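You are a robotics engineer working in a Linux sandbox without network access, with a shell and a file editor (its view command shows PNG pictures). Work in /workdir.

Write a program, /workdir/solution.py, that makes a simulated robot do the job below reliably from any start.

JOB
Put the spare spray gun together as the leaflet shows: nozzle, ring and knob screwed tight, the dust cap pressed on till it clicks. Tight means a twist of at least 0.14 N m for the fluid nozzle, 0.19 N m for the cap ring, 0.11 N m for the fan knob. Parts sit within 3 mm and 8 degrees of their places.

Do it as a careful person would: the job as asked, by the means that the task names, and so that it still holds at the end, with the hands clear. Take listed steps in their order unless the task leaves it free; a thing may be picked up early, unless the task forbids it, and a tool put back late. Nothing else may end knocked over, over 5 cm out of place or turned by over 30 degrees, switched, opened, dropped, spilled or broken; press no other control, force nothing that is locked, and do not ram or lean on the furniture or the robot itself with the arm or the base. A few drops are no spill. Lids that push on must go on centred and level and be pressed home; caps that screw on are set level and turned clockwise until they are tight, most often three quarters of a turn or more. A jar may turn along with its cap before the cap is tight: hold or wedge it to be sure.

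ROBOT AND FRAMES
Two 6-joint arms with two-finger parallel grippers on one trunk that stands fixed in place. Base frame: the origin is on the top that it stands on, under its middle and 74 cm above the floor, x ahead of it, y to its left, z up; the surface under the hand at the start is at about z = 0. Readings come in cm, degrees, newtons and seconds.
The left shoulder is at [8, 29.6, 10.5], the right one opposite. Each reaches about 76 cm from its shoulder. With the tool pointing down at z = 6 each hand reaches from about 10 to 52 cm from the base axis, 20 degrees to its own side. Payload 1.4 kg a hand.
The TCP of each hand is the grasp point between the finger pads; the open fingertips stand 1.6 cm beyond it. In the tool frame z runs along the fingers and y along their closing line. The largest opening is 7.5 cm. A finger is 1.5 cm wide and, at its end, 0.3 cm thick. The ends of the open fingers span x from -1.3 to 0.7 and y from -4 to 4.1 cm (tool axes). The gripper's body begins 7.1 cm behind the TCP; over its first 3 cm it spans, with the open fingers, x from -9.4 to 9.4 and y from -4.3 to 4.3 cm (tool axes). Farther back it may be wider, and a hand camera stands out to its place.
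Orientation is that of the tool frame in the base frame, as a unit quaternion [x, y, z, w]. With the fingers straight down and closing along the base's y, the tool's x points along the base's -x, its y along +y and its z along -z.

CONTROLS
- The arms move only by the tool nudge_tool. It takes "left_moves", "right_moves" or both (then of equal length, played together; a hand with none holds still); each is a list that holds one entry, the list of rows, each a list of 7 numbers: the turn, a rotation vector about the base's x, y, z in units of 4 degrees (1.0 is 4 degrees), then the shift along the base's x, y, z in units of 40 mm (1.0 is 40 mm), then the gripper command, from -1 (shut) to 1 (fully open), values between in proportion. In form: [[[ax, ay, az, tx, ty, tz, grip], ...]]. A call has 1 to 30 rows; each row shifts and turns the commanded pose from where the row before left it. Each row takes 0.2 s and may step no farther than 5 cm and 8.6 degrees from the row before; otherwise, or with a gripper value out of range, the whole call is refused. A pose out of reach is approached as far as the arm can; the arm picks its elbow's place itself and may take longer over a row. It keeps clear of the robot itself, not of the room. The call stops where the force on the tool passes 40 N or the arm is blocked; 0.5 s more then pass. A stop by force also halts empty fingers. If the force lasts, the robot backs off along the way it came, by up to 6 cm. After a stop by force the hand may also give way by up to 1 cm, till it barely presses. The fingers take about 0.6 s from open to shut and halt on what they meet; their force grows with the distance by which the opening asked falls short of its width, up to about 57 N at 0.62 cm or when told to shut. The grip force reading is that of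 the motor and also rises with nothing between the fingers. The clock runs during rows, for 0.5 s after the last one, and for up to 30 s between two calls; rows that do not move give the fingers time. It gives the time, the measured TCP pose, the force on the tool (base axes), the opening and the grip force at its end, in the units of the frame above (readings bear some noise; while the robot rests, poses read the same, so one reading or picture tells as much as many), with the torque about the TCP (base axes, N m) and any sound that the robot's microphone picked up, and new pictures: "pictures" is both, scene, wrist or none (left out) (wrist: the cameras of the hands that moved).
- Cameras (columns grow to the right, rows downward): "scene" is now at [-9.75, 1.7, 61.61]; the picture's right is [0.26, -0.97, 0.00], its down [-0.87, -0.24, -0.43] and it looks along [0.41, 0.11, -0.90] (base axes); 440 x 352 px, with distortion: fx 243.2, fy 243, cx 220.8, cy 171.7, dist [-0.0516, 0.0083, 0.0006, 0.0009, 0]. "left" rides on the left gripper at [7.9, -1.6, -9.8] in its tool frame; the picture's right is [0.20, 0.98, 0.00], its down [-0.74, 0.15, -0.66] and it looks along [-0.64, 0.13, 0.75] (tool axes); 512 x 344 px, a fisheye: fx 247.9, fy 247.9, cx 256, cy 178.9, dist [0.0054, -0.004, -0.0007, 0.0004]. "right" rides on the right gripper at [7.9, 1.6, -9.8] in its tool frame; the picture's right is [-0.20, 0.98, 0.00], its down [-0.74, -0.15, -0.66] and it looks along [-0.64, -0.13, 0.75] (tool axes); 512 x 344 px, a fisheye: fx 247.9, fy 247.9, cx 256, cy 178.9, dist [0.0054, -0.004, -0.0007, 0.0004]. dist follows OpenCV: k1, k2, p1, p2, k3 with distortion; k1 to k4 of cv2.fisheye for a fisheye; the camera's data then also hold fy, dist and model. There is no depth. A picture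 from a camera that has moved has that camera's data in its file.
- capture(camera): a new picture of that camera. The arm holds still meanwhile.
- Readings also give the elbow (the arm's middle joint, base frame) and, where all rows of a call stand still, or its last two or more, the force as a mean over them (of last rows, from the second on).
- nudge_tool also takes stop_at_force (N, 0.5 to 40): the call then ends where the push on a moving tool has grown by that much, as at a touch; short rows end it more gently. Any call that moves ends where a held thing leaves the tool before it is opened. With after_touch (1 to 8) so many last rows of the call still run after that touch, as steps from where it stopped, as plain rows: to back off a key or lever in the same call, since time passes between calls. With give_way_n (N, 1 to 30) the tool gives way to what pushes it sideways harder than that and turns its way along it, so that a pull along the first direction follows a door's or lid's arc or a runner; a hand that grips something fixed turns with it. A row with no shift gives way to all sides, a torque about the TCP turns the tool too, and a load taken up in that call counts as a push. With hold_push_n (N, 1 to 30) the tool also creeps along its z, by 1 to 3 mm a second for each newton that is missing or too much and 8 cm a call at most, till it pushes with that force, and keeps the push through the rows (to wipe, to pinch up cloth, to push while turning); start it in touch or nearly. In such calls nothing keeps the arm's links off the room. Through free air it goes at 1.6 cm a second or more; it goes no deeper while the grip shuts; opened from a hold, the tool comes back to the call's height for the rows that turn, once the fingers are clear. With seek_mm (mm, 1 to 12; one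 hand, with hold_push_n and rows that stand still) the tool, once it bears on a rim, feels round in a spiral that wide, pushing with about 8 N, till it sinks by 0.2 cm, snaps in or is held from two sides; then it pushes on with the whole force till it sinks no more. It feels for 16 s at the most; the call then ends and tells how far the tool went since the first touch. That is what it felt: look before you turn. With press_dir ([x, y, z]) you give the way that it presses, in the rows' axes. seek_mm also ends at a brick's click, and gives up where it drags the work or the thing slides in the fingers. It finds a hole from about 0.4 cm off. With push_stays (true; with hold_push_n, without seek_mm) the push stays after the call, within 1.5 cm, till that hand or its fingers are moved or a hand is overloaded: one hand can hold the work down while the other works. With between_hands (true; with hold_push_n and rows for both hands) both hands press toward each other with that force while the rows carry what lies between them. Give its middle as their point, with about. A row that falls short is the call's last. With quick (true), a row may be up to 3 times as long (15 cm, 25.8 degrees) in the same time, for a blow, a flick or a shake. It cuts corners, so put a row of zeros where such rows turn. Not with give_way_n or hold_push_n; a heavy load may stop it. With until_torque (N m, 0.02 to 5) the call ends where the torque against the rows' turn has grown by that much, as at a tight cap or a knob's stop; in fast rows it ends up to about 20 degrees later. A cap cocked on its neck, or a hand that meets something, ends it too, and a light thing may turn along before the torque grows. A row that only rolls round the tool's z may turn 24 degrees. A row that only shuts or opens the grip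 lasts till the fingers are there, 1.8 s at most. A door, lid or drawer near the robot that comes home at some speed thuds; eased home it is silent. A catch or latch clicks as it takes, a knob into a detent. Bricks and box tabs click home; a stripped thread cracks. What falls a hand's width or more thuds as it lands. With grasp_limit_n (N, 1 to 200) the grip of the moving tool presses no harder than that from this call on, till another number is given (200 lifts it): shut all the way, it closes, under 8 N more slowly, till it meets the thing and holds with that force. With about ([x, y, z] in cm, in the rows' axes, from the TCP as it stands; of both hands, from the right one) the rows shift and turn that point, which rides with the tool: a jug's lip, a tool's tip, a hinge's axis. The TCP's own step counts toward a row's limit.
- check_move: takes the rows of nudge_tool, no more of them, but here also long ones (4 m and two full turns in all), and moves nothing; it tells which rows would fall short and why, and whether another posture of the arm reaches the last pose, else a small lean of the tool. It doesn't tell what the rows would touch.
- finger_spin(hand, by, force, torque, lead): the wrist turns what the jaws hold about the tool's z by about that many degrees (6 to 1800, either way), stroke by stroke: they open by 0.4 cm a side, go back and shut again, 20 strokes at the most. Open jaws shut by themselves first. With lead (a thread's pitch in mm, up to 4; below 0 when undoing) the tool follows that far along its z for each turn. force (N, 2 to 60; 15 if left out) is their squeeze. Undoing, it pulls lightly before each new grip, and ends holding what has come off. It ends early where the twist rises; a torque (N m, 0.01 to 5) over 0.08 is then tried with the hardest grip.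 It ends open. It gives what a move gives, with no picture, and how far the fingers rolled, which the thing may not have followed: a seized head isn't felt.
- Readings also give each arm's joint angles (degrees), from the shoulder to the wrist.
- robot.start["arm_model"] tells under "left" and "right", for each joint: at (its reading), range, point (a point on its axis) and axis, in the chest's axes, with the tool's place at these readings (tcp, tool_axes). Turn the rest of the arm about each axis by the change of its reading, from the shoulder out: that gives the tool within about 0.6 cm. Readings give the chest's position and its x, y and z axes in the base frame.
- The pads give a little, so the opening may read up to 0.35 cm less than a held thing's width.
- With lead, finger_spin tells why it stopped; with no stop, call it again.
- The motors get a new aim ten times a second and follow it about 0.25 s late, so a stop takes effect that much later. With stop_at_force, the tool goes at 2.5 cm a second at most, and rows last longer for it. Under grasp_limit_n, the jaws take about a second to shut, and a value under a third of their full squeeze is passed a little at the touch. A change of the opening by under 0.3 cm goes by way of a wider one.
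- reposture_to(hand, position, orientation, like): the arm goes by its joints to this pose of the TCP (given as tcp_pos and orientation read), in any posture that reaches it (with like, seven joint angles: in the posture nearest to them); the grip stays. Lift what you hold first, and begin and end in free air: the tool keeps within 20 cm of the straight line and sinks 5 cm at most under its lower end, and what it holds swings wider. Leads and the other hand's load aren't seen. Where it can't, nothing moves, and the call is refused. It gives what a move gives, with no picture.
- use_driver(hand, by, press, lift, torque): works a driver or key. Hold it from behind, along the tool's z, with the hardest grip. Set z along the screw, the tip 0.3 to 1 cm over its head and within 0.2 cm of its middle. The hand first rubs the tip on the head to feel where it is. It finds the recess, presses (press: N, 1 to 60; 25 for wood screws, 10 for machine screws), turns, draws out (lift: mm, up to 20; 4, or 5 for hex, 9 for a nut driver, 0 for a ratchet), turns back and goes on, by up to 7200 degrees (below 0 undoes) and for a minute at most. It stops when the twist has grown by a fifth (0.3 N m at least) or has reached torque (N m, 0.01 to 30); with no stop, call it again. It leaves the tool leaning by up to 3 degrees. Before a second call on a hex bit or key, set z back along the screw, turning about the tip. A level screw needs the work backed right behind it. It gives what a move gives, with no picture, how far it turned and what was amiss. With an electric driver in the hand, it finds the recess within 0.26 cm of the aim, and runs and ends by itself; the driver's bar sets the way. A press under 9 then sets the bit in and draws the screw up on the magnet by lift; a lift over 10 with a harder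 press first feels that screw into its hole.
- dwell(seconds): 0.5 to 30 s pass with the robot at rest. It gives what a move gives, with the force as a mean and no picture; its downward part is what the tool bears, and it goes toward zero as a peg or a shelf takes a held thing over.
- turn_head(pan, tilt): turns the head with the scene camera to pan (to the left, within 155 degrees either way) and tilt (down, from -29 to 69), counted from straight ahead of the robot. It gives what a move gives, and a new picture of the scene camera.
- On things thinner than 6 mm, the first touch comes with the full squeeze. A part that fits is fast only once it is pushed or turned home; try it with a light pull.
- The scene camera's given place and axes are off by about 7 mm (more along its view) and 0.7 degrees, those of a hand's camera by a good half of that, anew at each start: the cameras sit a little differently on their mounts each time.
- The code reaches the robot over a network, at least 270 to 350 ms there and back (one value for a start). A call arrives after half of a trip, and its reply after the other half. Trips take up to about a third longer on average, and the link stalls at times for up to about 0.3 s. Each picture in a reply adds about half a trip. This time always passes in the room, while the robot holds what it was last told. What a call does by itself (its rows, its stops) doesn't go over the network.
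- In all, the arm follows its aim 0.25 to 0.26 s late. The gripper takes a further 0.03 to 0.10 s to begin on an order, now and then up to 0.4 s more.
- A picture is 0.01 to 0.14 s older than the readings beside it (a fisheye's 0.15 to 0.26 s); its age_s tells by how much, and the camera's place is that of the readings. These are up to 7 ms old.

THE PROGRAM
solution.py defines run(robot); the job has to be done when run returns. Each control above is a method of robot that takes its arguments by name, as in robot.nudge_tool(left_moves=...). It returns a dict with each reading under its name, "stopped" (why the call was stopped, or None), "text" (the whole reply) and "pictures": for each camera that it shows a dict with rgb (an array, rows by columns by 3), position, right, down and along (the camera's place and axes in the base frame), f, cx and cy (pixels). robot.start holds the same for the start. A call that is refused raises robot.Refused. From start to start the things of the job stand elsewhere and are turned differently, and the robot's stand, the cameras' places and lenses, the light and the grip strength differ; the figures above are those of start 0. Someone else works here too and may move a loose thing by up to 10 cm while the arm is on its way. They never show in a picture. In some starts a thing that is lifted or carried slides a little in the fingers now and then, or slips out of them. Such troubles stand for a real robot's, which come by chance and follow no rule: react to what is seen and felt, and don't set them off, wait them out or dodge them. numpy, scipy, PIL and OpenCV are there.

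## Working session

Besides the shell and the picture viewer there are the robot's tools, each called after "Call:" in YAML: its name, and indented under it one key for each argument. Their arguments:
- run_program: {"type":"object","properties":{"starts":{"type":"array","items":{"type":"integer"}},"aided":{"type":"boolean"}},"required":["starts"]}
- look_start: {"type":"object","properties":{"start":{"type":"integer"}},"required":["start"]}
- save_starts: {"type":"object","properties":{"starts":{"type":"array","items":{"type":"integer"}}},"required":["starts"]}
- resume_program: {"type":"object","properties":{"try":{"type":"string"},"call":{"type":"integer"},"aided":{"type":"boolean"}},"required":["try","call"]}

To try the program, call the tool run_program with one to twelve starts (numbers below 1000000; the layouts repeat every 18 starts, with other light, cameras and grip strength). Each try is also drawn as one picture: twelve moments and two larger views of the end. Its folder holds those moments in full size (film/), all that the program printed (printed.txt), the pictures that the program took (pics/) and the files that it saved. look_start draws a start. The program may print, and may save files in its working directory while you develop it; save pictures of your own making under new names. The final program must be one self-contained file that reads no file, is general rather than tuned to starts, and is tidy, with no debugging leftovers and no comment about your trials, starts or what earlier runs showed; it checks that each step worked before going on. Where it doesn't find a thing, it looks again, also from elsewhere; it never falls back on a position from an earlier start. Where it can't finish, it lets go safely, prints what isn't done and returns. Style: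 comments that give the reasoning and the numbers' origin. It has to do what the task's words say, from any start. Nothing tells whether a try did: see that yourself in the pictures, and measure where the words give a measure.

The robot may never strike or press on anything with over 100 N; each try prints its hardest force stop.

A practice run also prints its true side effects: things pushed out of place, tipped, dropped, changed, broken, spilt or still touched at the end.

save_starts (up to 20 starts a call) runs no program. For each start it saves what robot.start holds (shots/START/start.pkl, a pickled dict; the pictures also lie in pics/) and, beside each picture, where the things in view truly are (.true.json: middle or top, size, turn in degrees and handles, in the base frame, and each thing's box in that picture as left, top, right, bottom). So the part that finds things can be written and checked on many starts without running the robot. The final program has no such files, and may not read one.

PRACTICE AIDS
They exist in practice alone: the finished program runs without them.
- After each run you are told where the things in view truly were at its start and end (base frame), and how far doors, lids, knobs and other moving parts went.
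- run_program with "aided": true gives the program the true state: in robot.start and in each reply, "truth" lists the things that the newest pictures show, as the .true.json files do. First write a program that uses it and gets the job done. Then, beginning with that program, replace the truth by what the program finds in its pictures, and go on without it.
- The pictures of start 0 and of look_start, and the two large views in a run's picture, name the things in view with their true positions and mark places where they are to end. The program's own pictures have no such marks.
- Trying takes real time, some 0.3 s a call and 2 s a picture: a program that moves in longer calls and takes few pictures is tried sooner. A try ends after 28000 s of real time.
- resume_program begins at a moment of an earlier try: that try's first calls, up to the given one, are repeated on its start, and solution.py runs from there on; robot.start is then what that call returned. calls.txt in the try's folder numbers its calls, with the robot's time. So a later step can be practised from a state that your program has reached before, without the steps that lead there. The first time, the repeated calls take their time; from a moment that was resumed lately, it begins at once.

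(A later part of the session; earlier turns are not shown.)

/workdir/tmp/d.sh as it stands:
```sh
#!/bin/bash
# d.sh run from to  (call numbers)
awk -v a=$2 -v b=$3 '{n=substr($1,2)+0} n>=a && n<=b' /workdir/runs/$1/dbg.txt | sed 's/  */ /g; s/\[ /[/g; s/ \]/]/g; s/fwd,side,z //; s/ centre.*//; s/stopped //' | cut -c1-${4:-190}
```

```bash
cd /workdir; python tmp/sum.py 042; cat tmp/dev.py; bash tmp/d.sh 042_start124 70 90
```

```text
042_start113 horns -3.0 @ 443 snap@ ['326'] z [15.6, 16.2, 17.5, 17.8, 15.4, 18.6, 13.1] M [0.52, 0.7, 0.44] F 19 stars 0
      [186 395s] put down cap ring
042_start119 horns 3.0 @ 440 snap@ ['331'] z [15.6, 16.2, 17.5, 17.8, 15.4, 18.6, 13.1] M [0.47, 0.76, 0.38] F 16 stars 2
      [278 627s] put down dust cap
042_start124 horns -2.0 @ 377 snap@ ['328'] z [15.6, 16.2, 17.5, 17.8, 15.4, 18.6, 13.1] M [0.42, 0.55, 0.45] F 18 stars 4
      [84 146s] PRINT the fingers closed to 2.1 cm on the fluid nozzle
      [94 172s] PRINT the fluid nozzle is not where it seemed to lie
      [371 776s] PRINT the fan knob is not on the gun
      [398 844s] put down fan knob
      [425 913s] put down fan knob
042_start125 horns 0.0 @ 464 snap@ ['286'] z [15.6, 16.2, 17.5, 17.8, 15.4, 18.6, 13.1] M [0.46, 0.6, 0.46] F 19 stars 0
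042_start126 horns 0.0 @ 477 snap@ ['358'] z [15.6, 16.2, 17.5, 17.8, 15.4, 18.6, 13.1] M [0.45, 0.75, 0.48] F 19 stars 0
      [112 263s] put down fluid nozzle
042_start127 horns -3.0 @ 406 snap@ ['293'] z [15.6, 16.2, 17.5, 17.8, 15.4, 18.6, 13.1] M [0.44, 0.74, 0.39] F 20 stars 0
042_start128 horns -2.0 @ 458 snap@ ['360'] z [15.6, 16.2, 17.5, 17.8, 15.4, 18.6, 13.1] M [0.57, 0.56, 0.5] F 20 stars 0
      [71 130s] PRINT the fluid nozzle is not where it was seen
      [76 139s] PRINT there is less room round the fluid nozzle than it seemed
      [91 182s] PRINT there is less room round the fluid nozzle than it seemed
      [327 714s] PRINT something holds the right hand off its goal
      [329 718s] PRINT something holds the right hand back
042_start129 horns 1.0 @ 543 snap@ ['330'] z [15.6, 16.2, 17.5, 17.8, 15.4, 18.6, 13.1] M [0.42, 0.62, 0.49] F 19 stars 0
042_start504 horns 2.0 @ 430 snap@ ['312'] z [15.6, 16.2, 17.5, 17.8, 15.4, 18.6, 13.1] M [0.43, 0.54, 0.4] F 18 stars 0
      [0 0s] PRINT the leaflet was not found
      [95 194s] put down fluid nozzle
042_start508 horns -1.0 @ 399 snap@ ['285'] z [15.6, 16.2, 17.5, 17.8, 15.4, 18.6, 13.1] M [0.48, 0.63, 0.44] F 19 stars 0
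042_start569 horns 0.0 @ 460 snap@ ['353'] z [15.6, 16.2, 17.5, 17.8, 15.4, 18.6, 13.1] M [0.45, 0.78, 0.44] F 19 stars 3
      [301 649s] put down dust cap
042_start596 horns 0.0 @ 408 snap@ ['299'] z [15.6, 16.2, 17.5, 17.8, 15.4, 18.6, 13.1] M [0.48, 0.63, 0.42] F 18 stars 0


# ================= development wrapper
import pickle, time, traceback, functools
DEV = dict(globals().get("DEV", {}))
class Logged:
    def __init__(self, robot):
        self._r, self.start, self.Refused, self.log = robot, robot.start, robot.Refused, []
        self.t = 0
    def __getattr__(self, name):
        f = getattr(self._r, name)
        def call(**kw):
            r = f(**kw); self.log.append((name, kw, r)); self.t = r.get("time_s", self.t); return r
        return call
    def save(self, extra=None):
        def slim(r):
            r = dict(r); r['pictures'] = {k: {**v, 'rgb': cv2.imencode('.png', np.ascontiguousarray(v['rgb']))[1]} for k, v in (r.get('pictures') or {}).items()}
            return r
        pickle.dump(dict(start=slim(self.start), calls=[(n, kw, slim(r)) for n, kw, r in self.log], extra=extra), open('log.pkl', 'wb'))

_J = [None]
def say(*a):
    r = _J[0].robot
    with open("dbg.txt", "a") as f:
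        _print(f"[{len(r.log)} {r.t:.0f}s]", *a, file=f)
_print = print
def print(*a):
    say("PRINT", *a)

def truth(name):
    r = _J[0].robot
    for _, _, rep in r.log[::-1] + [(0, 0, r.start)]:
        t = rep.get("truth") or []
        for x in (t["things"] if isinstance(t, dict) else t):
            if x["name"] == name:
                return f"TRUE {x['centre']} foot {x['foot_top_z'][0]} yaw {x['yaw']} tilt {x['tilt']}"
    return ""

def pstr(T, part):
    return "None" if T is None else f"{apply(T, part.middle)} foot {T[2,3]:.2f} lean {lean_of(T):.0f} yaw {bearing(T[:,0]):.0f}"

class Dev(Job):
    shots = []
    def keep(self, arm, what, part, **k):
        self.shots.append(dict(call=len(self.robot.log), side=arm.side, what=what, part=part and part.name, tool=arm.tool, mount=arm.mount,
                               gun=self.gun, held=arm.held, place=self.places.get(part), gap=arm.gap,
                               fitted={p.name: T for p, T in self.fitted.items()}) | k)
    def off(self, arm, part, held):
        D = inv(self.gun) @ arm.tool @ held
        h = turn(Z * (arm.heading - bearing(self.gun[:, 0])))
        return f"fwd,side,z {(D[:3, 3] - part.axis) @ h} lean {np.degrees(D[:3, 2] @ h)[:2]} yaw {bearing(D[:, 0]):.0f} F {arm.force} gap {arm.gap}"
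    def use(self, arm):
        was = arm.calibrated; super().use(arm)
        if not was: say("calibrated", arm.side, "gun", self.calibration.x[:3], {p.name[-5:]: (T[:2, 3].round(0).tolist(), round(float(self.sure[p]), 2)) for p, T in self.places.items()})
    def plan_pick(self, part, T, at_gun):
        r = super().plan_pick(part, T, at_gun); say("  plan", part.name, f"{r[0]:.2g}", r[1].side, f"heading {r[2]:.0f} pitch {r[3]}", pstr(T, part)); return r
    def search(self, part):
        say("search", part.name); super().search(part); say("  found", pstr(self.places[part], part), round(self.sure[part], 2), truth(part.name))
    def examine(self, part):
        say("examine", part.name); super().examine(part); say("  lies", pstr(self.places[part], part), round(self.sure[part], 2), truth(part.name))
    def take(self, arm, part, heading, pitch):
        self._arm = arm; say("take", part.name); super().take(arm, part, heading, pitch)
    def sight_part(self, view, part, radius):
        s, T = super().sight_part(view, part, radius); self.keep(self._arm, "table", part, place=self.places[part] if T is None else T)
        say(f"  look {s:.2f}", pstr(T, part), truth(part.name)); return s, T
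    def sight_gun(self, arm, picture, reach=6):
        before = inv(arm.tool) @ self.gun; ok = super().sight_gun(arm, picture, reach)
        d = difference(before, inv(arm.tool) @ self.gun, 17 * Z)
        if not ok or np.abs(d[:3]).max() > 0.15: say("  gun", ok, d)
        return ok
    def sight_load(self, arm, picture):
        before = arm.held; ok = super().sight_load(arm, picture); self.keep(arm, "held", arm.part)
        say("  load", ok, "change", difference(before, arm.held, arm.part.middle), self.off(arm, arm.part, arm.held) if arm.tool[2, 3] > 11 else arm.gap, truth(arm.part.name)); return ok
    def sight_fitted(self, arm, picture, part):
        T = super().sight_fitted(arm, picture, part)
        self.keep(arm, "after", part, **({} if T is None else dict(fitted={p.name: t for p, t in (self.fitted | {part: T}).items()})))
        say("  sits", part.name, pstr(T, part), truth(part.name)); return T
    def lower(self, arm, over, may_rub):
        follow = arm.follow
        def logged(postures, **k):
            try: follow(postures, **k)
            finally: say("    star" if len(postures) > 9 else "    sink", self.off(arm, arm.part, arm.held))
        arm.follow = logged
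        say("    from", self.off(arm, arm.part, arm.held))
        try: return super().lower(arm, over, may_rub)
        finally: del arm.follow
    def sight_horns(self, arm, picture):
        super().sight_horns(arm, picture)
        if AIR_CAP in self.done and DUST_CAP not in self.fitted: say(f"  horns {self.horns_askew():.1f} gun y {bearing(self.gun[:, 1]):.0f}", truth("air cap"))
    turned = dict.fromkeys(PARTS, 0.0)
    def screw(self, part):
        try: super().screw(part)
        finally: say("  screwed", part.name, pstr(self.fitted.get(part), part), truth(part.name))
    def shut(self, arm, part, squeeze, *a):
        try: super().shut(arm, part, squeeze, *a)
        finally:
            if part not in self.fitted or abs(arm.gap - part.width) > 0.2: say("  shut", arm.gap, squeeze, "F", arm.force)
    def put_down(self, arm):
        part = arm.part; say("put down", part.name); super().put_down(arm); say("  at", pstr(self.places[part], part))
    def regrip(self, part):
        r = super().regrip(part); say("regrip", part.name, r[0].side, "pitch", round(lean_of(r[1]) - 180), np.round(r[2]), "gap", r[0].gap); return r
    def take_off(self, part):
        say("take off", part.name); super().take_off(part)
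    def twist(self, arm, part, held, first, last, **o):
        b = arm.heading; r = super().twist(arm, part, held, first, last, **o); self.turned[part] += wrap(b - arm.heading - 150) + 150
        say(f"  twist {first:.0f}>{last:.0f} at {arm.heading:.0f} total {self.turned[part]:.0f} M {self.resistance(arm, part):.2f}", self.off(arm, part, held), "STOP" if r and "torque" in r else r or "", arm.sounds); return r
    def press(self, part):
        try: super().press(part)
        finally: say("  sounds", self.sounds, truth("air cap"))

def run(robot):
    np.set_printoptions(precision=2, suppress=True, linewidth=250)
    robot = Logged(robot)
    job = _J[0] = globals().get("Trial", Dev)(robot)
    try:
        job.work()
    except Exception:
        say(traceback.format_exc()); _print(traceback.format_exc()[-400:])
    say("end"); _print("time", robot.t, "calls", len(robot.log))
    robot.save(job.shots)
[73 124s] sits nozzle seal [0.01 0.05 16.25] foot 16.05 lean 0 yaw -61 TRUE [30.5, 19.1, 16.2] foot 16.0 yaw -151.0 tilt 0
[73 124s] PRINT the nozzle seal is on
[73 124s] plan fluid nozzle 0.85 left heading -87 pitch 25 [23.4 30.4 1.08] foot -0.03 lean 0 yaw 3
[73 124s] take fluid nozzle
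[75 132s] look 0.79 [22.99 30.21 1.16] foot 0.05 lean 0 yaw -10 TRUE [22.3, 30.3, 1.1] foot 0.0 yaw -130.0 tilt 0
[77 134s] look 0.71 [22.97 29.75 0.85] foot -0.26 lean 0 yaw 19 TRUE [22.3, 30.3, 1.1] foot 0.0 yaw -130.0 tilt 0
[79 138s] look 0.77 [23.18 30.34 1.22] foot 0.12 lean 0 yaw 49 TRUE [22.3, 30.3, 1.1] foot 0.0 yaw -130.0 tilt 0
[84 146s] shut 2.09 30 F [-2. 1.9 11.5]
[84 146s] PRINT the fingers closed to 2.1 cm on the fluid nozzle
[87 150s] examine fluid nozzle
```

```bash
cd /workdir; cat src/d_parts.py; cat src/i_cell.py
```

```text
# ---------------------------------------------------------------- the parts

class Part:
    """A part to fit. Its frame has z up its axis from the middle of its underside.

    Gripping. width: what the fingers close on; squeeze (N); tip: how far over the underside the fingertips
    end; waist: the height of the middle of the band that can be gripped.
    Heights of its underside on the gun. clear: above all that it has to pass; mouth: where the fit gets narrow;
    past: under every rim that can catch it; rest: where its own weight takes it; seat: where it has to end.
    axis: where on the gun it goes.
    period: the turn after which it looks the same; turns and tight (N m): its thread; peg: its height in store."""

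    def __init__(self, name, colour, pieces, width, squeeze, tip, waist, clear, mouth, past, rest, seat,
                 axis=np.zeros(3), period=0, turns=0, tight=0.0, peg=0.0):
        self.name, self.colour, self.pieces = name, colour, pieces
        self.width, self.squeeze, self.tip, self.waist = width, squeeze, tip, waist
        self.clear, self.mouth, self.past, self.rest, self.seat = clear, mouth, past, rest, seat
        self.axis, self.period, self.turns, self.tight, self.peg = axis, period, turns, tight, peg
        self.solids = [piece for piece in pieces if isinstance(piece, Solid)]
        self.points = np.vstack([piece.points for piece in pieces])
        self.radius, self.height = np.hypot(*self.points[:, :2].T).max(), self.points[:, 2].max()
        self.middle = Z * self.height / 2
        self.room = [pillar(self.radius, (0, self.height))]

    def lowest(self, T):
        return apply(T, self.points)[:, 2].min()

    def resting(self, R, spot):
        """The pose in which it is turned by R, has its middle over the spot, and touches the spot's level."""
        T = pose(-R @ self.middle, R)
        return shifted(T, spot - Z * self.lowest(T))

    def upright(self, z, yaw=0.0):
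        """The pose, in the gun's frame, in which it stands level at a height over its place."""
        return pose(self.axis + z * Z, turn(Z * yaw))

    def falls(self):
        """The leans (degrees) in which it can come to lie after a fall.

        The nozzle can lie on its cone, the knob on its neck's rim, and the air cap on its flange or on its horns."""
        return {SEAL: [0], NOZZLE: [0, 90, 119], AIR_CAP: [0, 98, 133], KNOB: [0, 62, 90, 180]}.get(self, [0, 90, 180])

    def leaning(self, lean):
        """Its turn when it leans so: onto a flat of the nozzle, or with both horns of the air cap at one height."""
        return turn((X if self is AIR_CAP else Y) * lean)

    @property
    def two_faced(self):
        """Its outline is the same from both ends."""
        return self in (BAFFLE, RING, DUST_CAP)

    def turned_over(self, T):
        return T @ about(self.middle, 180 * X)


def lean_of(T):
    return angle_between(T[:3, 2], Z)


def lies(T):
    return 45 < lean_of(T) < 140


def drum(radius, low, high, material, chamfer=0.04):
    return lathe([(radius - 0.03, low), (radius, low + 0.03), (radius, high - chamfer), (radius - chamfer, high)],
                 material)


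def hole(radius, z):
    """A hole in the top, or at z = 0 in the underside."""
    return Mark(circle(radius, z, 20), Z if z else -Z, "hole")


def hexagon(flats, low, high, material):
    """Two of its flats face along x."""
    return Solid(np.vstack([circle(flats / np.sqrt(3), z, 6) for z in (low, high)]) @ turn(Z * 30), material)


# The shapes are fitted to close pictures, and the heights on the gun follow from them. The fingertips reach
# under the two washers and meet the gun first, so these slide down the last bit of the post by themselves.
BAFFLE = Part("air baffle", "blue", [drum(1.75, 0, 0.8, "blue"), hole(0.52, 0.8), hole(0.52, 0)],
              width=3.5, squeeze=20, tip=-0.1, waist=0.4,
              clear=NEEDLE_TOP, mouth=POST_TOP, past=16.4, rest=HEAD_TOP, seat=HEAD_TOP, peg=1.8)
SEAL = Part("nozzle seal", "white", [drum(0.978, 0, 0.4, "white"), hole(0.52, 0.4)],
            width=2.0, squeeze=12, tip=-0.25, waist=0.2,
            clear=NEEDLE_TOP, mouth=POST_TOP, past=16.85, rest=16.0, seat=16.0, peg=1.8)
NOZZLE = Part("fluid nozzle", "grey",
              [hexagon(1.915, 0, 1.03, "grey"), lathe([(0.937, 1.03), (0.31, 2.215)], "grey", 20),
               Mark(circle(0.937, 1.03, 20), Z, "seam"), hole(0.17, 2.215), hole(0.55, 0)],
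              width=1.9, squeeze=30, tip=0.25, waist=0.55,
              clear=NEEDLE_TOP, mouth=POST_TOP, past=16.97, rest=16.7, seat=16.4, period=60, turns=3, tight=0.14)
AIR_CAP = Part("air cap", "red",
               [drum(1.8, 0, 0.48, "red"), drum(1.51, 0.48, 2.55, "red", 0.1), hole(0.5, 2.55), hole(1.2, 0),
                *(block((x - 0.24, x + 0.24), (-0.36, 0.36), (2.5, 3.6), "red", 0.05) for x in (-1.1, 1.1))],
               width=3.0, squeeze=35, tip=1.2, waist=1.8,
               clear=18.6, mouth=17.4, past=16.3, rest=16.0, seat=16.0, period=180)
RING = Part("cap ring", "black",
            [lathe([(2.3, 0), (2.4, 0.1), (2.4, 2.6), (2.22, 2.82)], "black"), hole(1.58, 2.82), hole(1.98, 0)],
            width=4.8, squeeze=30, tip=0.8, waist=1.4,
            clear=19.6, mouth=17.3, past=14.85, rest=14.5, seat=14.03, turns=3, tight=0.19)
DUST_CAP = Part("dust cap", "yellow", [drum(1.85, 0, 3.45, "yellow", 0.17), hole(1.55, 0)],
                width=3.7, squeeze=45, tip=1.3, waist=1.7,
                clear=19.6, mouth=18.55, past=18.0, rest=17.06, seat=16.92)
KNOB = Part("fan knob", "gold",
            [drum(0.735, 0, 0.8, "gold"), lathe([(1.1, 0.78), (1.21, 0.88), (1.21, 1.91), (0.9, 2.21)], "gold"),
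             hole(0.36, 0)],
            width=2.4, squeeze=30, tip=0.7, waist=1.4,
            clear=STUD_TOP, mouth=STUD_TOP, past=12.9, rest=12.6, seat=ARM_TOP, axis=STUD, turns=6, tight=0.11)
PARTS = [BAFFLE, SEAL, NOZZLE, AIR_CAP, RING, DUST_CAP, KNOB]      # the leaflet's order


# ---------------------------------------------------------------- seeing the workplace

GUN_PIVOT = 13 * Z
FIXTURES = "gun", "booth", "leaflet", "stand"
STAND = [lathe([(5, 0), (5, 3)], "stand", 12, (-0.5, 0)), lathe([(2.5, 0), (2.5, 25)], "stand", 12, (-1.5, 0)),
         *(block((1.5, 10.5), (y - 11, y + 11), (0, 0.4), "stand") for y in (-30, 30))]
# The head's pole stands between the arms and leans back. The robot keeps out of a box 6 cm high round the pole's
# foot and round each arm's base plate, as check_move shows.
STAND_ROOM = [pillar(3.5, (0, 25), (-1.5, 0)), pillar(6, (25, 70), (-5, 0)), box((-6, 4.5), (-5.5, 5.5), (0, 6)),
              *(box((2, 10), (y - 10.7, y + 10.7), (0, 6)) for y in (-30, 30))]


def vantages(arm):
    """Poses all over an arm's reach from which its camera looks at the table."""
    return [pose(arm.chain.base + turn(Z * out) @ X * reach + Z * height, hand_axes(out + aside, pitch))
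            for out in np.sign(arm.chain.base[1]) * np.arange(-100, 51, 25) for reach in (20, 30, 40)
            for aside in (-70, 0, 70) for height, pitch in ((8, -15), (13, 10), (24, 25))]


class Cell:
    """The robot with all that it knows of the workplace."""

    def __init__(self, robot):
        self.robot, self.room, self.calibration = robot, Room(), Calibration()
        self.sounds = []                    # the clicks and pops heard since the last part was brought to the gun
        left, right = (Arm(robot, side, self.room, self.calibration, self.sounds) for side in ("left", "right"))
        self.arms, left.other, right.other = (left, right), right, left
        self.room.put("stand", STAND_ROOM)
        self.leaflet = None
        self.places, self.sure = {}, {}     # the poses of the loose parts, and the scores with which they were seen
        self.fitted = {}                    # the poses, in the gun's frame, of the parts that are on it
        self.done = []                      # those of them that are finished
        self.missed_at = {part: [] for part in PARTS}
        # The heights at which each part may rest, and its leans; they grow when it is missed or falls.
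        self.levels, self.leans = {part: [part.peg] for part in PARTS}, {part: [0] for part in PARTS}
        self.doubted = set()

    @property
    def gun(self):
        return on_table(*self.calibration.x[:3])

    # -- keeping track

    def note_gun(self):
        self.room.put("gun", GUN_ROOM, self.gun)
        self.room.put("booth", BOOTH_ROOM, self.gun)

    def note(self, part, T, score=1.0):
        self.places[part], self.sure[part] = T, score
        self.room.put(part.name, part.room, T)
        if all(washer in self.places and self.places[washer][2, 3] > washer.peg - 0.4 for washer in (BAFFLE, SEAL)):
            a, b = self.places[BAFFLE][:3, 3], self.places[SEAL][:3, 3]
            if flat_distance(a, b) < 9:
                self.room.put("board", BOARD_ROOM, on_table(*(a + b)[:2] / 2, bearing(b - a)))

    def forget(self, part):
        self.places.pop(part, None)
        self.room.things.pop(part.name, None)

    def miss(self, part, spot, fallen=False):
        """The part is not where it was thought to be."""
        self.forget(part)
        self.missed_at[part] = [*([] if fallen else self.missed_at[part][-2:]), spot]
        self.levels[part] = sorted({0, *self.levels[part]}, reverse=True)
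        if fallen or any(self.leans[part]):
            self.doubt(part)

    def doubt(self, part):
        """From now on the part may lie in any way, on the table, on the board or on its peg."""
        self.levels[part], self.leans[part] = sorted({0, BOARD_TOP, part.peg}, reverse=True), part.falls()
        self.doubted.add(part)

    def trust(self, part):
        """From now on the part is taken to lie as it was noted."""
        T = self.places[part]
        self.levels[part] = [min(self.levels[part], key=lambda z: abs(z - part.lowest(T)))]
        self.leans[part] = [min(part.falls(), key=lambda lean: abs(lean - lean_of(T)))]
        self.doubted.discard(part)

    def set_fitted(self, part, T):
        """Enters a part's pose on the gun; None takes it off."""
        self.fitted = {other: place for other, place in {**self.fitted, part: T}.items() if place is not None}
        self.room.put("stack", [(place @ other.room[0][0], *other.room[0][1:]) for other, place in self.fitted.items()],
                      self.gun)

    # -- pictures

    def robot_mask(self, picture, camera, arms):
        """The pixels that these arms may hide."""
        mask = np.zeros(picture.rgb.shape[:2], np.uint8)
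        for arm in arms:
            for middles, radii in arm.balls(arm.q[None]):
                seen = apply(inv(camera), middles[0])
                sizes = (1.25 * radii + 0.7) * picture.f[0] / np.linalg.norm(seen, axis=1)
                for pixel, size, depth in zip(picture.project(seen), sizes, seen[:, 2]):
                    if depth > 3:
                        cv2.circle(mask, tuple(pixel.astype(int)), int(size * 1.15), 1, -1)
        return mask > 0

    def find_fixtures(self, picture):
        """Finds the leaflet and the gun in a picture of the scene camera; the calibration begins anew from them.

        Right fits score over 0.55 and 0.85, wrong ones up to 0.4 and 0.75."""
        hidden = self.robot_mask(picture, picture.T, self.arms)
        likeness, leaflet = find_leaflet(picture, picture.T, hidden)
        support, gun = find_gun(picture, picture.T, hidden | covered(picture, inv(picture.T) @ leaflet, [LEAFLET]))
        if likeness < 0.5 or support < 0.78:
            raise Setback(f"the {'leaflet' if likeness < 0.5 else 'gun'} was not found")
        self.leaflet = leaflet
        self.calibration.begin(gun)
        self.room.put("leaflet", LEAFLET_ROOM, leaflet)
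        self.room.put("berth", LEAFLET_BERTH, leaflet)
        self.note_gun()

    def scenery(self, arm, *without):
        """What may hide something from this hand's camera, as (pieces, pose in the camera's frame)."""
        view = inv(arm.camera)
        things = {"hand": (fingers(round(arm.gap, 1)), inv(arm.mount)), "gun": (GUN, view @ self.gun)}
        things.update({part: (part.pieces, view @ T) for part, T in self.places.items()})
        things.update({part: (part.pieces, view @ self.gun @ T) for part, T in self.fitted.items()})
        if arm.part:
            things[arm.part] = arm.part.pieces, inv(arm.mount) @ arm.held
        return [thing for name, thing in things.items() if name not in without]

    def fixtures(self, view):
        return [(GUN, view @ self.gun), ([LEAFLET], view @ self.leaflet), (STAND, view)]

    def view(self, picture, arm=None):
        """A picture of the scene camera, or of this arm's, with all masked that is known to be no loose part."""
        camera = arm.camera if arm else picture.T
        view = inv(camera)
        scenery = self.fixtures(view) + [(part.pieces, view @ self.gun @ T) for part, T in self.fitted.items()]
        scenery += [(fingers(round(arm.gap, 1)), inv(arm.mount))] if arm else []
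        hidden = self.robot_mask(picture, camera, [arm.other] if arm else self.arms)
        for pieces, T in scenery:
            hidden |= covered(picture, T, pieces, 3 if arm else 2)
        return View(picture, camera, scenery, hidden)

    def spots_for(self, part, spots):
        """Which spots are taken neither by a fixture nor by another part that was seen well."""
        taken = [other.name for other in self.places if other is not part and self.sure[other] > 0.7]
        skip = [name for name in self.room.things if name not in (*FIXTURES, *taken)]
        return self.room.distance(spots * (1, 1, 0), ["table", *skip]) > 0.5

    def sight_fingers(self, arm, picture):
        """The blades' outline tells how the camera sits on the hand."""
        pieces, prior, pivot = fingers(round(arm.gap, 1)), inv(arm.mount), arm.mount[:3, 3]
        dark = np.clip((90 - picture.rgb.mean(-1)) / 30, 0, 1)
        start = slide_to_edges(picture, pieces, prior, reach=20, likeness={"finger": dark})
        fit = Fit(picture, pieces, inv(arm.nominal_mount), np.full(6, 0.5), pivot=pivot, start=start, reach=8)
        noise = 2 * fit.cov + np.diag(vec(0.04, 0.04, 0.04, 0.15, 0.15, 0.15) ** 2)
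        return fit.support > 0.75 and self.calibration.update(lambda: difference(inv(arm.mount), fit.T, pivot), noise)

    def sight_gun(self, arm, picture, reach=6):
        """Fits the gun in a hand's picture, within reach (px) or else somewhat farther, and corrects the calibration.

        The finished parts count as pieces of it: from over its top, they may be all that shows."""
        def expected():
            return inv(arm.camera) @ self.gun

        gun = GUN + [solid.placed(self.fitted[part]) for part in self.done for solid in part.solids]
        others = self.scenery(arm, "gun", *self.done)
        for reach in (reach, 2 * reach + 6)[:1 + (reach < 20)]:
            start = expected()
            if reach > 8:
                start = slide_to_edges(picture, gun, start, others, reach, {"brass": gun_colours(picture)["brass"]})
                start = Fit(picture, gun, expected(), (2, 2, 2, 4, 4, 4), others, GUN_PIVOT, start, reach=9).T
            spread = vec(2, 2, 2, 4, 4, 4) if reach > 8 else vec(0.4, 0.4, 0.4, 1.2, 1.2, 1.2)
            fit = Fit(picture, gun, expected(), spread, others, GUN_PIVOT, start, reach=5)
            noise = fit.cov + np.diag(vec(0.01, 0.01, 0.01, 0.08, 0.08, 0.08) ** 2)
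            if fit.support > 0.7 and fit.count > 80 and self.calibration.update(
                    lambda: difference(expected(), fit.T, GUN_PIVOT), noise):
                self.note_gun()
                return True
        return False

    def survey(self, view, weight=1.0):
        """Notes every loose part that a view shows better than it was seen, or clearly elsewhere."""
        for part in PARTS:
            if part in self.fitted:
                continue
            score, T = view.find(part, self.levels[part], partial(self.spots_for, part), self.leans[part])
            if score < (0.55 if part is NOZZLE else 0.3):
                continue
            # Where it was missed, only a clear sight counts.
            if score * weight < 0.75 and any(flat_distance(T[:3, 3], spot) < 2.5 for spot in self.missed_at[part]):
                continue
            elsewhere = part in self.places and flat_distance(T[:3, 3], self.places[part][:3, 3]) > 3
            moved_there = elsewhere and score > 0.85 and part is not NOZZLE
            if part not in self.places or score * weight > self.sure[part] or moved_there:
                self.note(part, T, score * weight)

    def sight_part(self, view, part, radius):
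        """Fits a loose part from close by, within a radius (cm) of where it was seen last. Gives (score, pose)."""
        T = self.places[part]
        middle, lying = apply(T, part.middle), lies(T)
        level = min(self.levels[part], key=lambda z: abs(z - part.lowest(T)))
        spins = [0] if lying else range(0, part.period or 1, 30)
        expected = part.resting(T[:3, :3], vec(*middle[:2], level))
        best = view.match(part, expected, spins, min(radius, 1.3) / part.radius, True)
        if radius > 1 and best[0] < (0.5 if lying else 0.8):
            near = view.find(part, self.levels[part], lambda spots: flat_distance(spots, middle) < radius,
                             self.leans[part])
            best = max(best, near, key=lambda found: found[0])
        score, seen = best
        if score and lying and flat_distance(apply(seen, part.middle), middle) < 1.5:
            # The hand faces a lying part end on, which tells least about its direction.
            seen = shifted(T, apply(seen, part.middle) - middle)
        if score and part.two_faced and seen[:3, 2] @ T[:3, 2] < -0.5:
            seen = part.turned_over(seen)
        return score, seen

    def sight_load(self, arm, picture):
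        """Fits the part in the fingers. They fix it along their closing line, but let it slide and swivel."""
        part, closing, others = arm.part, arm.held[1, :3], self.scenery(arm, arm.part)
        axes = np.array([np.cross(closing, Z), closing, Z]).T
        spread = turned_spread(axes, (0.4, 0.05, 0.3, 0.5, 3, 8 if part is AIR_CAP else 0.5))
        known = inv(arm.mount) @ arm.held

        def fitted_from(change):
            return Fit(picture, part.pieces, moved(known, change, part.middle), spread, others, part.middle, reach=5)

        fit = fitted_from(np.zeros(6))
        changes = [np.r_[0, 0, 0, Z * spin] for spin in (-60, -30, 30, 60, 90) if part is AIR_CAP]
        if fit.support < 0.85:
            # It can slide down till it hangs by its top.
            up = (arm.tool @ arm.held)[2, :3]
            shifts = [up * z for z in np.arange(0.4, -part.height + 0.3, -0.35)]
            shifts += [np.cross(closing, up) * ahead for ahead in (-0.4, 0.4)]
            changes += [np.r_[shift, closing * swivel] for shift in shifts for swivel in (0, -14, 14)]
        other = max(map(fitted_from, changes), key=lambda fit: fit.evidence, default=fit)
        if other.evidence > fit.evidence + 0.05 * fit.count:
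            fit = other
        if fit.support < 0.6:
            return False
        # Its distance comes from its size in the picture, to about 1 mm; while it stays put, the looks are averaged.
        change = difference(known, fit.T, part.middle)
        stayed = np.linalg.norm(change[:3]) < 0.25 and np.linalg.norm(change[3:]) < 4
        arm.held = arm.mount @ moved(known, change * (0.5 if stayed else 1), part.middle)
        return True

    def sight_fitted(self, arm, picture, part):
        """The pose of a part that was put on the gun, in the gun's frame; None if it does not show there."""
        view, others = inv(arm.camera) @ self.gun, self.scenery(arm, part)
        yaw, yaw_spread = bearing(self.fitted[part][:, 0]), 8 if part.period else 0.1

        def best(starts, spread):
            return max((Fit(picture, part.pieces, view @ T, spread, others, part.middle, reach=3) for T in starts),
                       key=lambda fit: fit.evidence)

        fit = best([part.upright(z, yaw) for z in np.arange(part.seat, part.mouth + 0.3, 0.3)],
                   (0.04, 0.04, 0.3, 1.5, 1.5, yaw_spread))
        if fit.support < 0.95:
            # It may hang cocked on a rim. That has more freedom to fit anything, so it has to fit clearly better.
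            level = part.upright((part.rest + part.mouth) / 2, yaw)
            cocked = best([level @ pose(R=turn(lean)) for lean in circle(20, 0, 6)],
                          (0.3, 0.3, 0.3, 10, 10, 2 * yaw_spread))
            if cocked.evidence > fit.evidence + 0.09 * fit.count and lean_of(inv(view) @ cocked.T) > 9:
                fit = cocked
        return inv(view) @ fit.T if fit.support > 0.65 else None

    def sight_horns(self, arm, picture):
        """The air cap turns at a touch, even under the ring, so its bearing is kept up to date while it shows."""
        if AIR_CAP in self.done and DUST_CAP not in self.fitted:
            view, T = inv(arm.camera) @ self.gun, self.fitted[AIR_CAP]
            fit = Fit(picture, AIR_CAP.pieces, view @ T, (0.04, 0.04, 0.05, 0.5, 0.5, 3), self.scenery(arm, AIR_CAP),
                      AIR_CAP.middle, reach=3)
            if fit.support > 0.7:
                self.set_fitted(AIR_CAP, AIR_CAP.upright(T[2, 3], bearing((inv(view) @ fit.T)[:, 0])))

    # -- looking round

    def folded(self, arm):
        return np.abs(arm.q - FOLDED).max() < 5

    def fold(self, arm):
        if not self.folded(arm):
            arm.travel(FOLDED)

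    def head_picture(self, pan=None):
        for arm in self.arms:
            self.fold(arm)
        reply = self.robot.capture(camera="scene") if pan is None else self.robot.turn_head(pan=pan, tilt=62)
        return Picture(reply["pictures"]["scene"])

    def look_round(self, pan=None):
        """Finds the gun, the leaflet and what parts the head sees, and has the nearer hand's camera bear that out.

        Without a pan the first picture serves, so that the arms know what to keep clear of when they fold."""
        picture = Picture(self.robot.start["pictures"]["scene"]) if pan is None else self.head_picture(pan)
        self.find_fixtures(picture)
        self.survey(self.view(picture), 0.5)
        if pan is None:
            self.survey(self.view(self.head_picture()), 0.5)
        self.use(min(self.arms, key=lambda arm: flat_distance(arm.chain.base, self.gun[:3, 3])))

    def face(self, arm, spot, side, back, pitch):
        """Takes the hand so far back from a spot, turned by side from the way the arm reaches out, if it can.

        A spot that is far from this arm is faced from farther off, and more from the front."""
        out = bearing(spot - arm.chain.base)
        tries = [(out + side * share, back + more) for more in range(0, 30, 3) for share in (1, 0.7, 0.4)]
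        postures, room = arm.solve(np.array([pose(spot - turn(Z * heading) @ X * distance, hand_axes(heading, pitch))
                                             for heading, distance in tries]))
        good = (room > 3) & (arm.clearance(postures) > 3)
        if good.any():
            arm.travel(postures[good][0], margin=3)
        return good.any()

    def use(self, arm):
        """Makes an arm the working one. The first time, it looks at the gun and round it from five sides."""
        self.fold(arm.other)
        if arm.calibrated:
            return
        seen, arm.opening = 0, OPEN
        for height, *stance in ((22, 0, 11, 28), (19, 50, 9, 22), (11, 20, 16, 30), (19, -50, 9, 22),
                                (22, -15, 6, 35), (22, 30, 12, 30), (13, -30, 14, 30)):
            if seen == 5 or not self.face(arm, apply(self.gun, height * Z), *stance):
                continue
            picture = arm.picture()
            if seen < 3:
                self.sight_fingers(arm, picture)
            seen += self.sight_gun(arm, picture, (36, 16, 10)[min(seen, 2)])
            if seen > 1:
                self.survey(self.view(picture, arm), 0.9)
        if seen < 3:
            raise Setback(f"the {arm.side} hand's camera did not find the gun")
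        arm.calibrated = True

    def look_at_gun(self, arm):
        picture = arm.picture()
        self.sight_gun(arm, picture)
        self.sight_horns(arm, picture)
        return picture

    def lookouts(self, arm, poses, spots):
        """Postures for those of the poses that an arm can take, and how well (0 to 1) each shows each spot."""
        postures, room = arm.solve(np.array(poses))
        postures = postures[(room > 3) & (arm.clearance(postures, gap=OPEN) > 3)]
        lens, shows = Picture(self.robot.start["pictures"][arm.side]), []
        for camera in arm.tools(postures) @ arm.mount:
            view = inv(camera)
            seen = apply(view, spots)
            screens = [(fingers(OPEN), inv(arm.mount)), *self.fixtures(view)]
            distance = np.linalg.norm(seen, axis=1)
            in_sight = lens.inside(lens.project(seen), 25) & (first_hit(screens, unit(seen))[0] > distance)
            shows.append(in_sight * ramp(distance, 48, 22))
        return postures, np.reshape(shows, (-1, len(spots)))

    def search(self, part):
        """Looks for a part, each time from where most shows of the spots that are still likely."""
        spots = grid((8, 59, 2.5), (-50, 51, 2.5), (1, 2))
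        # Others move a thing by up to 10 cm, and most things that fall come to rest as near.
        likely = 0.02 + sum(np.exp(-(flat_distance(spots, spot) / 12) ** 4) for spot in self.missed_at[part])
        likely = likely * self.spots_for(part, spots)
        options = [(arm, *option) for arm in self.arms for option in zip(*self.lookouts(arm, vantages(arm), spots))]
        for look in range(14):
            if look == 2:
                self.survey(self.view(self.head_picture()), 0.5)
            if look == 5:
                # It may have fallen over, or have been taken for another part.
                self.doubt(part)
                self.sure, self.missed_at[part] = dict.fromkeys(self.sure, 0.5), []
            if part in self.places:
                return
            # The other arm is brought out only for a much better view.
            gains = [shows @ likely * (0.6 if self.folded(arm) else 1) for arm, _, shows in options]
            arm, posture, shows = options.pop(int(np.argmax(gains)))
            self.use(arm)
            arm.opening = OPEN
            arm.travel(posture)
            self.survey(self.view(arm.picture(), arm), 0.9)
            likely = likely * (1 - 0.75 * shows)
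        if part not in self.places:
            raise Setback(f"the {part.name} was not found")

    def examine(self, part):
        """Sees how a part lies that may have fallen. From one side it can pass for standing, so it takes three."""
        spot = apply(self.places[part], part.middle)
        poses = [on_table(*spot[:2], heading) @ pose((-back, 0, height), hand_axes(0, pitch))
                 for heading in range(0, 360, 20)
                 for back, height, pitch in ((-3, 8, -15), (0, 8, 15), (5, 9, 35), (9, 14, 25))]
        arm, postures, shows = max(((arm, *self.lookouts(arm, poses + vantages(arm), spot[None])) for arm in self.arms),
                                   key=lambda option: option[2].sum() * (0.4 if self.folded(option[0]) else 1))
        self.use(arm)
        eyes = (arm.tools(postures) @ arm.mount)[:, :3, 3] - spot
        gains, views = shows[:, 0] / np.linalg.norm(eyes, axis=1) * CHANCE.uniform(0.85, 1, len(eyes)), []
        while len(views) < 3 and gains.any():
            best = gains.argmax()
            gains *= ramp(np.linalg.norm(unit(eyes) - unit(eyes[best]), axis=1), 0.2, 0.9)
            arm.opening = OPEN
            arm.travel(postures[best])
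            views.append(self.view(arm.picture(), arm))
        score, T = likeliest_lie(part, views, self.levels[part], self.leans[part], spot)
        if score < 0.3:
            self.miss(part, spot)
            raise Setback(f"the {part.name} is not where it seemed to lie")
        self.note(part, T, score)
        self.trust(part)
```

```bash
cd /workdir; bash tmp/d.sh 042_start124 84 112; echo ....; bash tmp/d.sh 042_start124 330 450 170 | grep -v twist
```

```text
[84 146s] shut 2.09 30 F [-2. 1.9 11.5]
[84 146s] PRINT the fingers closed to 2.1 cm on the fluid nozzle
[87 150s] examine fluid nozzle
[94 172s] PRINT the fluid nozzle is not where it seemed to lie
[95 176s] search fluid nozzle
[97 178s] found [18.86 38.55 1.13] foot 0.02 lean 0 yaw 44 0.87 TRUE [18.4, 38.5, 1.1] foot 0.0 yaw -118.0 tilt 0
[97 178s] examine fluid nozzle
[103 198s] lies [18.96 38.69 1.22] foot 0.11 lean 0 yaw 3 0.88 TRUE [18.4, 38.5, 1.1] foot 0.0 yaw -118.0 tilt 0
[103 198s] plan fluid nozzle 0.86 left heading 93 pitch 20 [18.96 38.69 1.22] foot 0.11 lean 0 yaw 3
[103 198s] take fluid nozzle
[105 207s] look 0.93 [18.97 38.71 1.2] foot 0.09 lean 0 yaw 4 TRUE [18.4, 38.5, 1.1] foot 0.0 yaw -118.0 tilt 0
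[107 209s] look 0.89 [19.06 38.72 1.27] foot 0.16 lean 0 yaw 1 TRUE [18.4, 38.5, 1.1] foot 0.0 yaw -118.0 tilt 0
[109 211s] look 0.82 [19.02 38.64 1.32] foot 0.21 lean 0 yaw 2 TRUE [18.4, 38.5, 1.1] foot 0.0 yaw -118.0 tilt 0
[112 216s] shut 1.82 30 F [1.1 0.5 -0.8]
....
[331 692s] gun True [-0.14 -0.66 -0.32 -0.92 1.7 -0.79]
[335 699s] gun True [-0.21 0.19 -0.01 0.01 0.08 0.22]
[339 707s] gun True [0.27 -0.14 0.06 0.04 -0.12 -0.32]
[339 707s] calibrated right gun [31.26 19.04 -0.05] {' knob': ([47.0, 7.0], 0.83)}
[339 707s] plan fan knob 0.45 right heading 47 pitch 40 [46.72 6.72 1.07] foot -0.03 lean 0 yaw 0
[339 707s] take fan knob
[341 714s] look 0.93 [46.7 6.81 1.15] foot 0.04 lean 0 yaw 0 TRUE [45.8, 6.6, 1.1] foot 0.0 yaw 12.0 tilt 0
[343 716s] look 0.95 [46.72 6.81 1.19] foot 0.08 lean 0 yaw -0 TRUE [45.8, 6.6, 1.1] foot 0.0 yaw 12.0 tilt 0
[345 718s] look 0.35 [46.75 6.83 1.28] foot 0.17 lean 0 yaw -0 TRUE [45.8, 6.6, 1.1] foot 0.0 yaw 12.0 tilt 0
[348 723s] shut 2.3 30 F [-1.1 -2.1 -0.3]
[351 726s] load True change [-0.18 -0.21 0.14 -1.01 0.88 0.01] 2.3 TRUE [45.8, 6.6, 4.7] foot 3.6 yaw 12.0 tilt 2
[353 730s] load True change [0.02 0. 0.01 -0.53 0.54 0.01] [-0.54 0.22 15.44] lean [0.64 -0.2] yaw 12 F [1.9 1.2 -0.8] gap 2.3 TRUE [30.1, 12.2, 16.5] foot 15.3 yaw 24.0 
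[355 732s] load True change [0.02 0.02 -0. -0.23 0.33 0.] [0.06 -0.05 14.15] lean [-0.03 -0.15] yaw 11 F [0.2 0.9 1.4] gap 2.3 TRUE [30.6, 12.5, 15.2] foot 14.0 yaw 23.0 
[357 735s] from [-0.02 -0. 13.54] lean [0.31 -0.12] yaw 12 F [1. 0.9 2.] gap 2.3
[358 737s] sink [0.32 0.03 13.29] lean [-1.46 0.02] yaw 11 F [2.4 2.1 2.9] gap 2.3
[359 743s] star [0.47 -0.06 13.27] lean [-1.97 0.26] yaw 11 F [-0.9 -2.1 0.1] gap 2.3
[360 750s] star [0.56 0.07 13.26] lean [-2.12 -0.08] yaw 12 F [-1.2 -3.7 -0.3] gap 2.3
[361 756s] star [0.92 0.22 12.96] lean [-2.69 -0.43] yaw 12 F [-0.4 -1.6 -2.8] gap 2.3
[362 758s] sink [0.92 0.25 12.96] lean [-2.7 -0.16] yaw 12 F [1.2 1.1 1.] gap 2.3
[363 764s] star [0.96 0.2 12.53] lean [-2.14 -0.44] yaw 12 F [1.6 3.5 1.6] gap 2.3
[367 768s] sits fan knob None TRUE [21.7, 5.4, 1.2] foot -0.5 yaw 22.0 tilt 90
[369 773s] gun True [-0.29 0.11 -0.06 -0.07 0.09 0.3]
[369 773s] sits fan knob None TRUE [13.9, 2.1, 1.2] foot -0.1 yaw 22.0 tilt 90
[371 776s] sits fan knob None TRUE [13.9, 2.1, 1.2] foot -0.1 yaw 22.0 tilt 90
[371 776s] PRINT the fan knob is not on the gun
[372 778s] search fan knob
[378 792s] found [14.57 2.23 1.1] foot 0.58 lean 62 yaw -68 0.82 TRUE [13.9, 2.1, 1.2] foot -0.1 yaw 22.0 tilt 90
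[378 792s] examine fan knob
[384 814s] lies [14.66 1.77 1.06] foot 1.06 lean 90 yaw -63 0.9 TRUE [13.9, 2.1, 1.2] foot -0.1 yaw 22.0 tilt 90
[384 814s] plan fan knob 0.00035 left heading -68 pitch 40 [14.66 1.77 1.06] foot 1.06 lean 90 yaw -63
[385 825s] take fan knob
[387 830s] look 0.81 [14.6 1.66 1.25] foot 1.26 lean 90 yaw -63 TRUE [13.9, 2.1, 1.2] foot -0.1 yaw 22.0 tilt 90
[389 833s] look 0.82 [14.7 1.46 1.25] foot 1.25 lean 90 yaw -63 TRUE [13.9, 2.1, 1.2] foot -0.1 yaw 22.0 tilt 90
[391 835s] look 0.71 [14.82 1.24 1.35] foot 1.35 lean 90 yaw -63 TRUE [13.9, 2.1, 1.2] foot -0.1 yaw 22.0 tilt 90
[395 841s] shut 2.26 30 F [-0.1 -2.4 0.]
[398 844s] load True change [-0.08 -0.04 0.61 0.07 -0.86 -0.01] 2.26 TRUE [14.3, 2.3, 5.8] foot 4.4 yaw 23.0 tilt 90
[398 844s] put down fan knob
[398 844s] plan fan knob 0.67 left heading -56 pitch 10 [16. 8. 1.1] foot 0.00 lean 0 yaw -26
[398 844s] plan fan knob 0.64 left heading 78 pitch 10 [20. 36. 1.1] foot 0.00 lean 0 yaw 163
[398 844s] plan fan knob 0.63 left heading -70 pitch 10 [28. 4. 1.1] foot 0.00 lean 0 yaw 50
[398 844s] plan fan knob 0.66 left heading -99 pitch 10 [16. -4. 1.1] foot 0.00 lean 0 yaw -174
[398 844s] plan fan knob 0.61 left heading -106 pitch 10 [20. 20. 1.1] foot 0.00 lean 0 yaw 94
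[398 844s] plan fan knob 0.67 left heading 4 pitch 10 [36. 32. 1.1] foot 0.00 lean 0 yaw -77
[407 871s] at [16. -4. 1.1] foot 0.00 lean 0 yaw -174
[407 871s] examine fan knob
[413 888s] lies [16.22 -4.3 0.97] foot -0.13 lean 0 yaw 0 0.96 TRUE [15.7, -3.9, 1.1] foot 0.0 yaw 104.0 tilt 0
[413 888s] plan fan knob 0.64 left heading -68 pitch 10 [16.22 -4.3 0.97] foot -0.13 lean 0 yaw 0
[413 888s] take fan knob
[415 901s] look 0.95 [16.44 -4.19 1.03] foot -0.07 lean 0 yaw 0 TRUE [15.7, -3.9, 1.1] foot 0.0 yaw 104.0 tilt 0
[417 903s] look 0.97 [16.35 -4.18 1.14] foot 0.03 lean 0 yaw 0 TRUE [15.7, -3.9, 1.1] foot 0.0 yaw 104.0 tilt 0
[419 905s] look 0.83 [16.24 -4.21 1.2] foot 0.09 lean 0 yaw -0 TRUE [15.7, -3.9, 1.1] foot 0.0 yaw 104.0 tilt 0
[422 910s] shut 2.28 30 F [0.9 2.7 -0.1]
[425 913s] load True change [-0.02 0.04 -0.62 0.2 0.1 0.] 2.26 TRUE [15.7, -3.8, 4.8] foot 3.6 yaw 99.0 tilt 2
[425 913s] put down fan knob
[425 913s] plan fan knob 0.63 left heading -81 pitch 10 [16. 8. 1.11] foot 0.00 lean 0 yaw 3
[425 913s] plan fan knob 0.6 left heading 68 pitch 10 [20. 36. 1.11] foot 0.00 lean 0 yaw 132
[425 913s] plan fan knob 0.62 left heading -70 pitch 10 [28. 4. 1.11] foot 0.00 lean 0 yaw -1
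[425 913s] plan fan knob 0.61 left heading -44 pitch 10 [16. -4. 1.11] foot 0.00 lean 0 yaw -5
[425 913s] plan fan knob 0.57 left heading -101 pitch 10 [20. 20. 1.11] foot 0.00 lean 0 yaw -37
[425 913s] plan fan knob 0.62 left heading 4 pitch 10 [36. 32. 1.11] foot 0.00 lean 0 yaw 73
[434 939s] at [16. 8. 1.11] foot 0.00 lean 0 yaw 3
[434 939s] plan fan knob 0.65 left heading -61 pitch 10 [16. 8. 1.11] foot 0.00 lean 0 yaw 3
[434 939s] take fan knob
[436 942s] look 0.95 [16.08 7.72 0.94] foot -0.17 lean 0 yaw 3 TRUE [15.4, 8.0, 1.1] foot 0.0 yaw 102.0 tilt 0
[438 944s] look 0.96 [16.02 7.75 1.08] foot -0.03 lean 0 yaw 3 TRUE [15.4, 8.0, 1.1] foot 0.0 yaw 102.0 tilt 0
[440 946s] look 0.43 [16.01 7.75 1.15] foot 0.04 lean 0 yaw 3 TRUE [15.4, 8.0, 1.1] foot 0.0 yaw 102.0 tilt 0
[443 951s] shut 2.24 30 F [-0.3 0. -0.1]
[446 954s] load True change [-0. 0.02 0.06 0.48 0.23 0.] 2.24 TRUE [15.6, 8.0, 6.0] foot 4.9 yaw 103.0 tilt 1
[448 959s] load True change [0. 0. 0.02 -0.07 -0.02 -0.] [-0.26 0.04 15.12] lean [0.22 0.27] yaw -6 F [-0.8 -0.8 -0.9] gap 2.24 TRUE [30.4, 12.8, 16.3] foot 15.2 yaw 93.0
[450 962s] load True change [0.01 0. 0.01 0.19 0.1 0.] [0.19 0.03 13.6] lean [0.03 -0.17] yaw -6 F [1.2 0.2 -0.6] gap 2.24 TRUE [30.5, 12.3, 14.8] foot 13.7 yaw 93.0 tilt
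```

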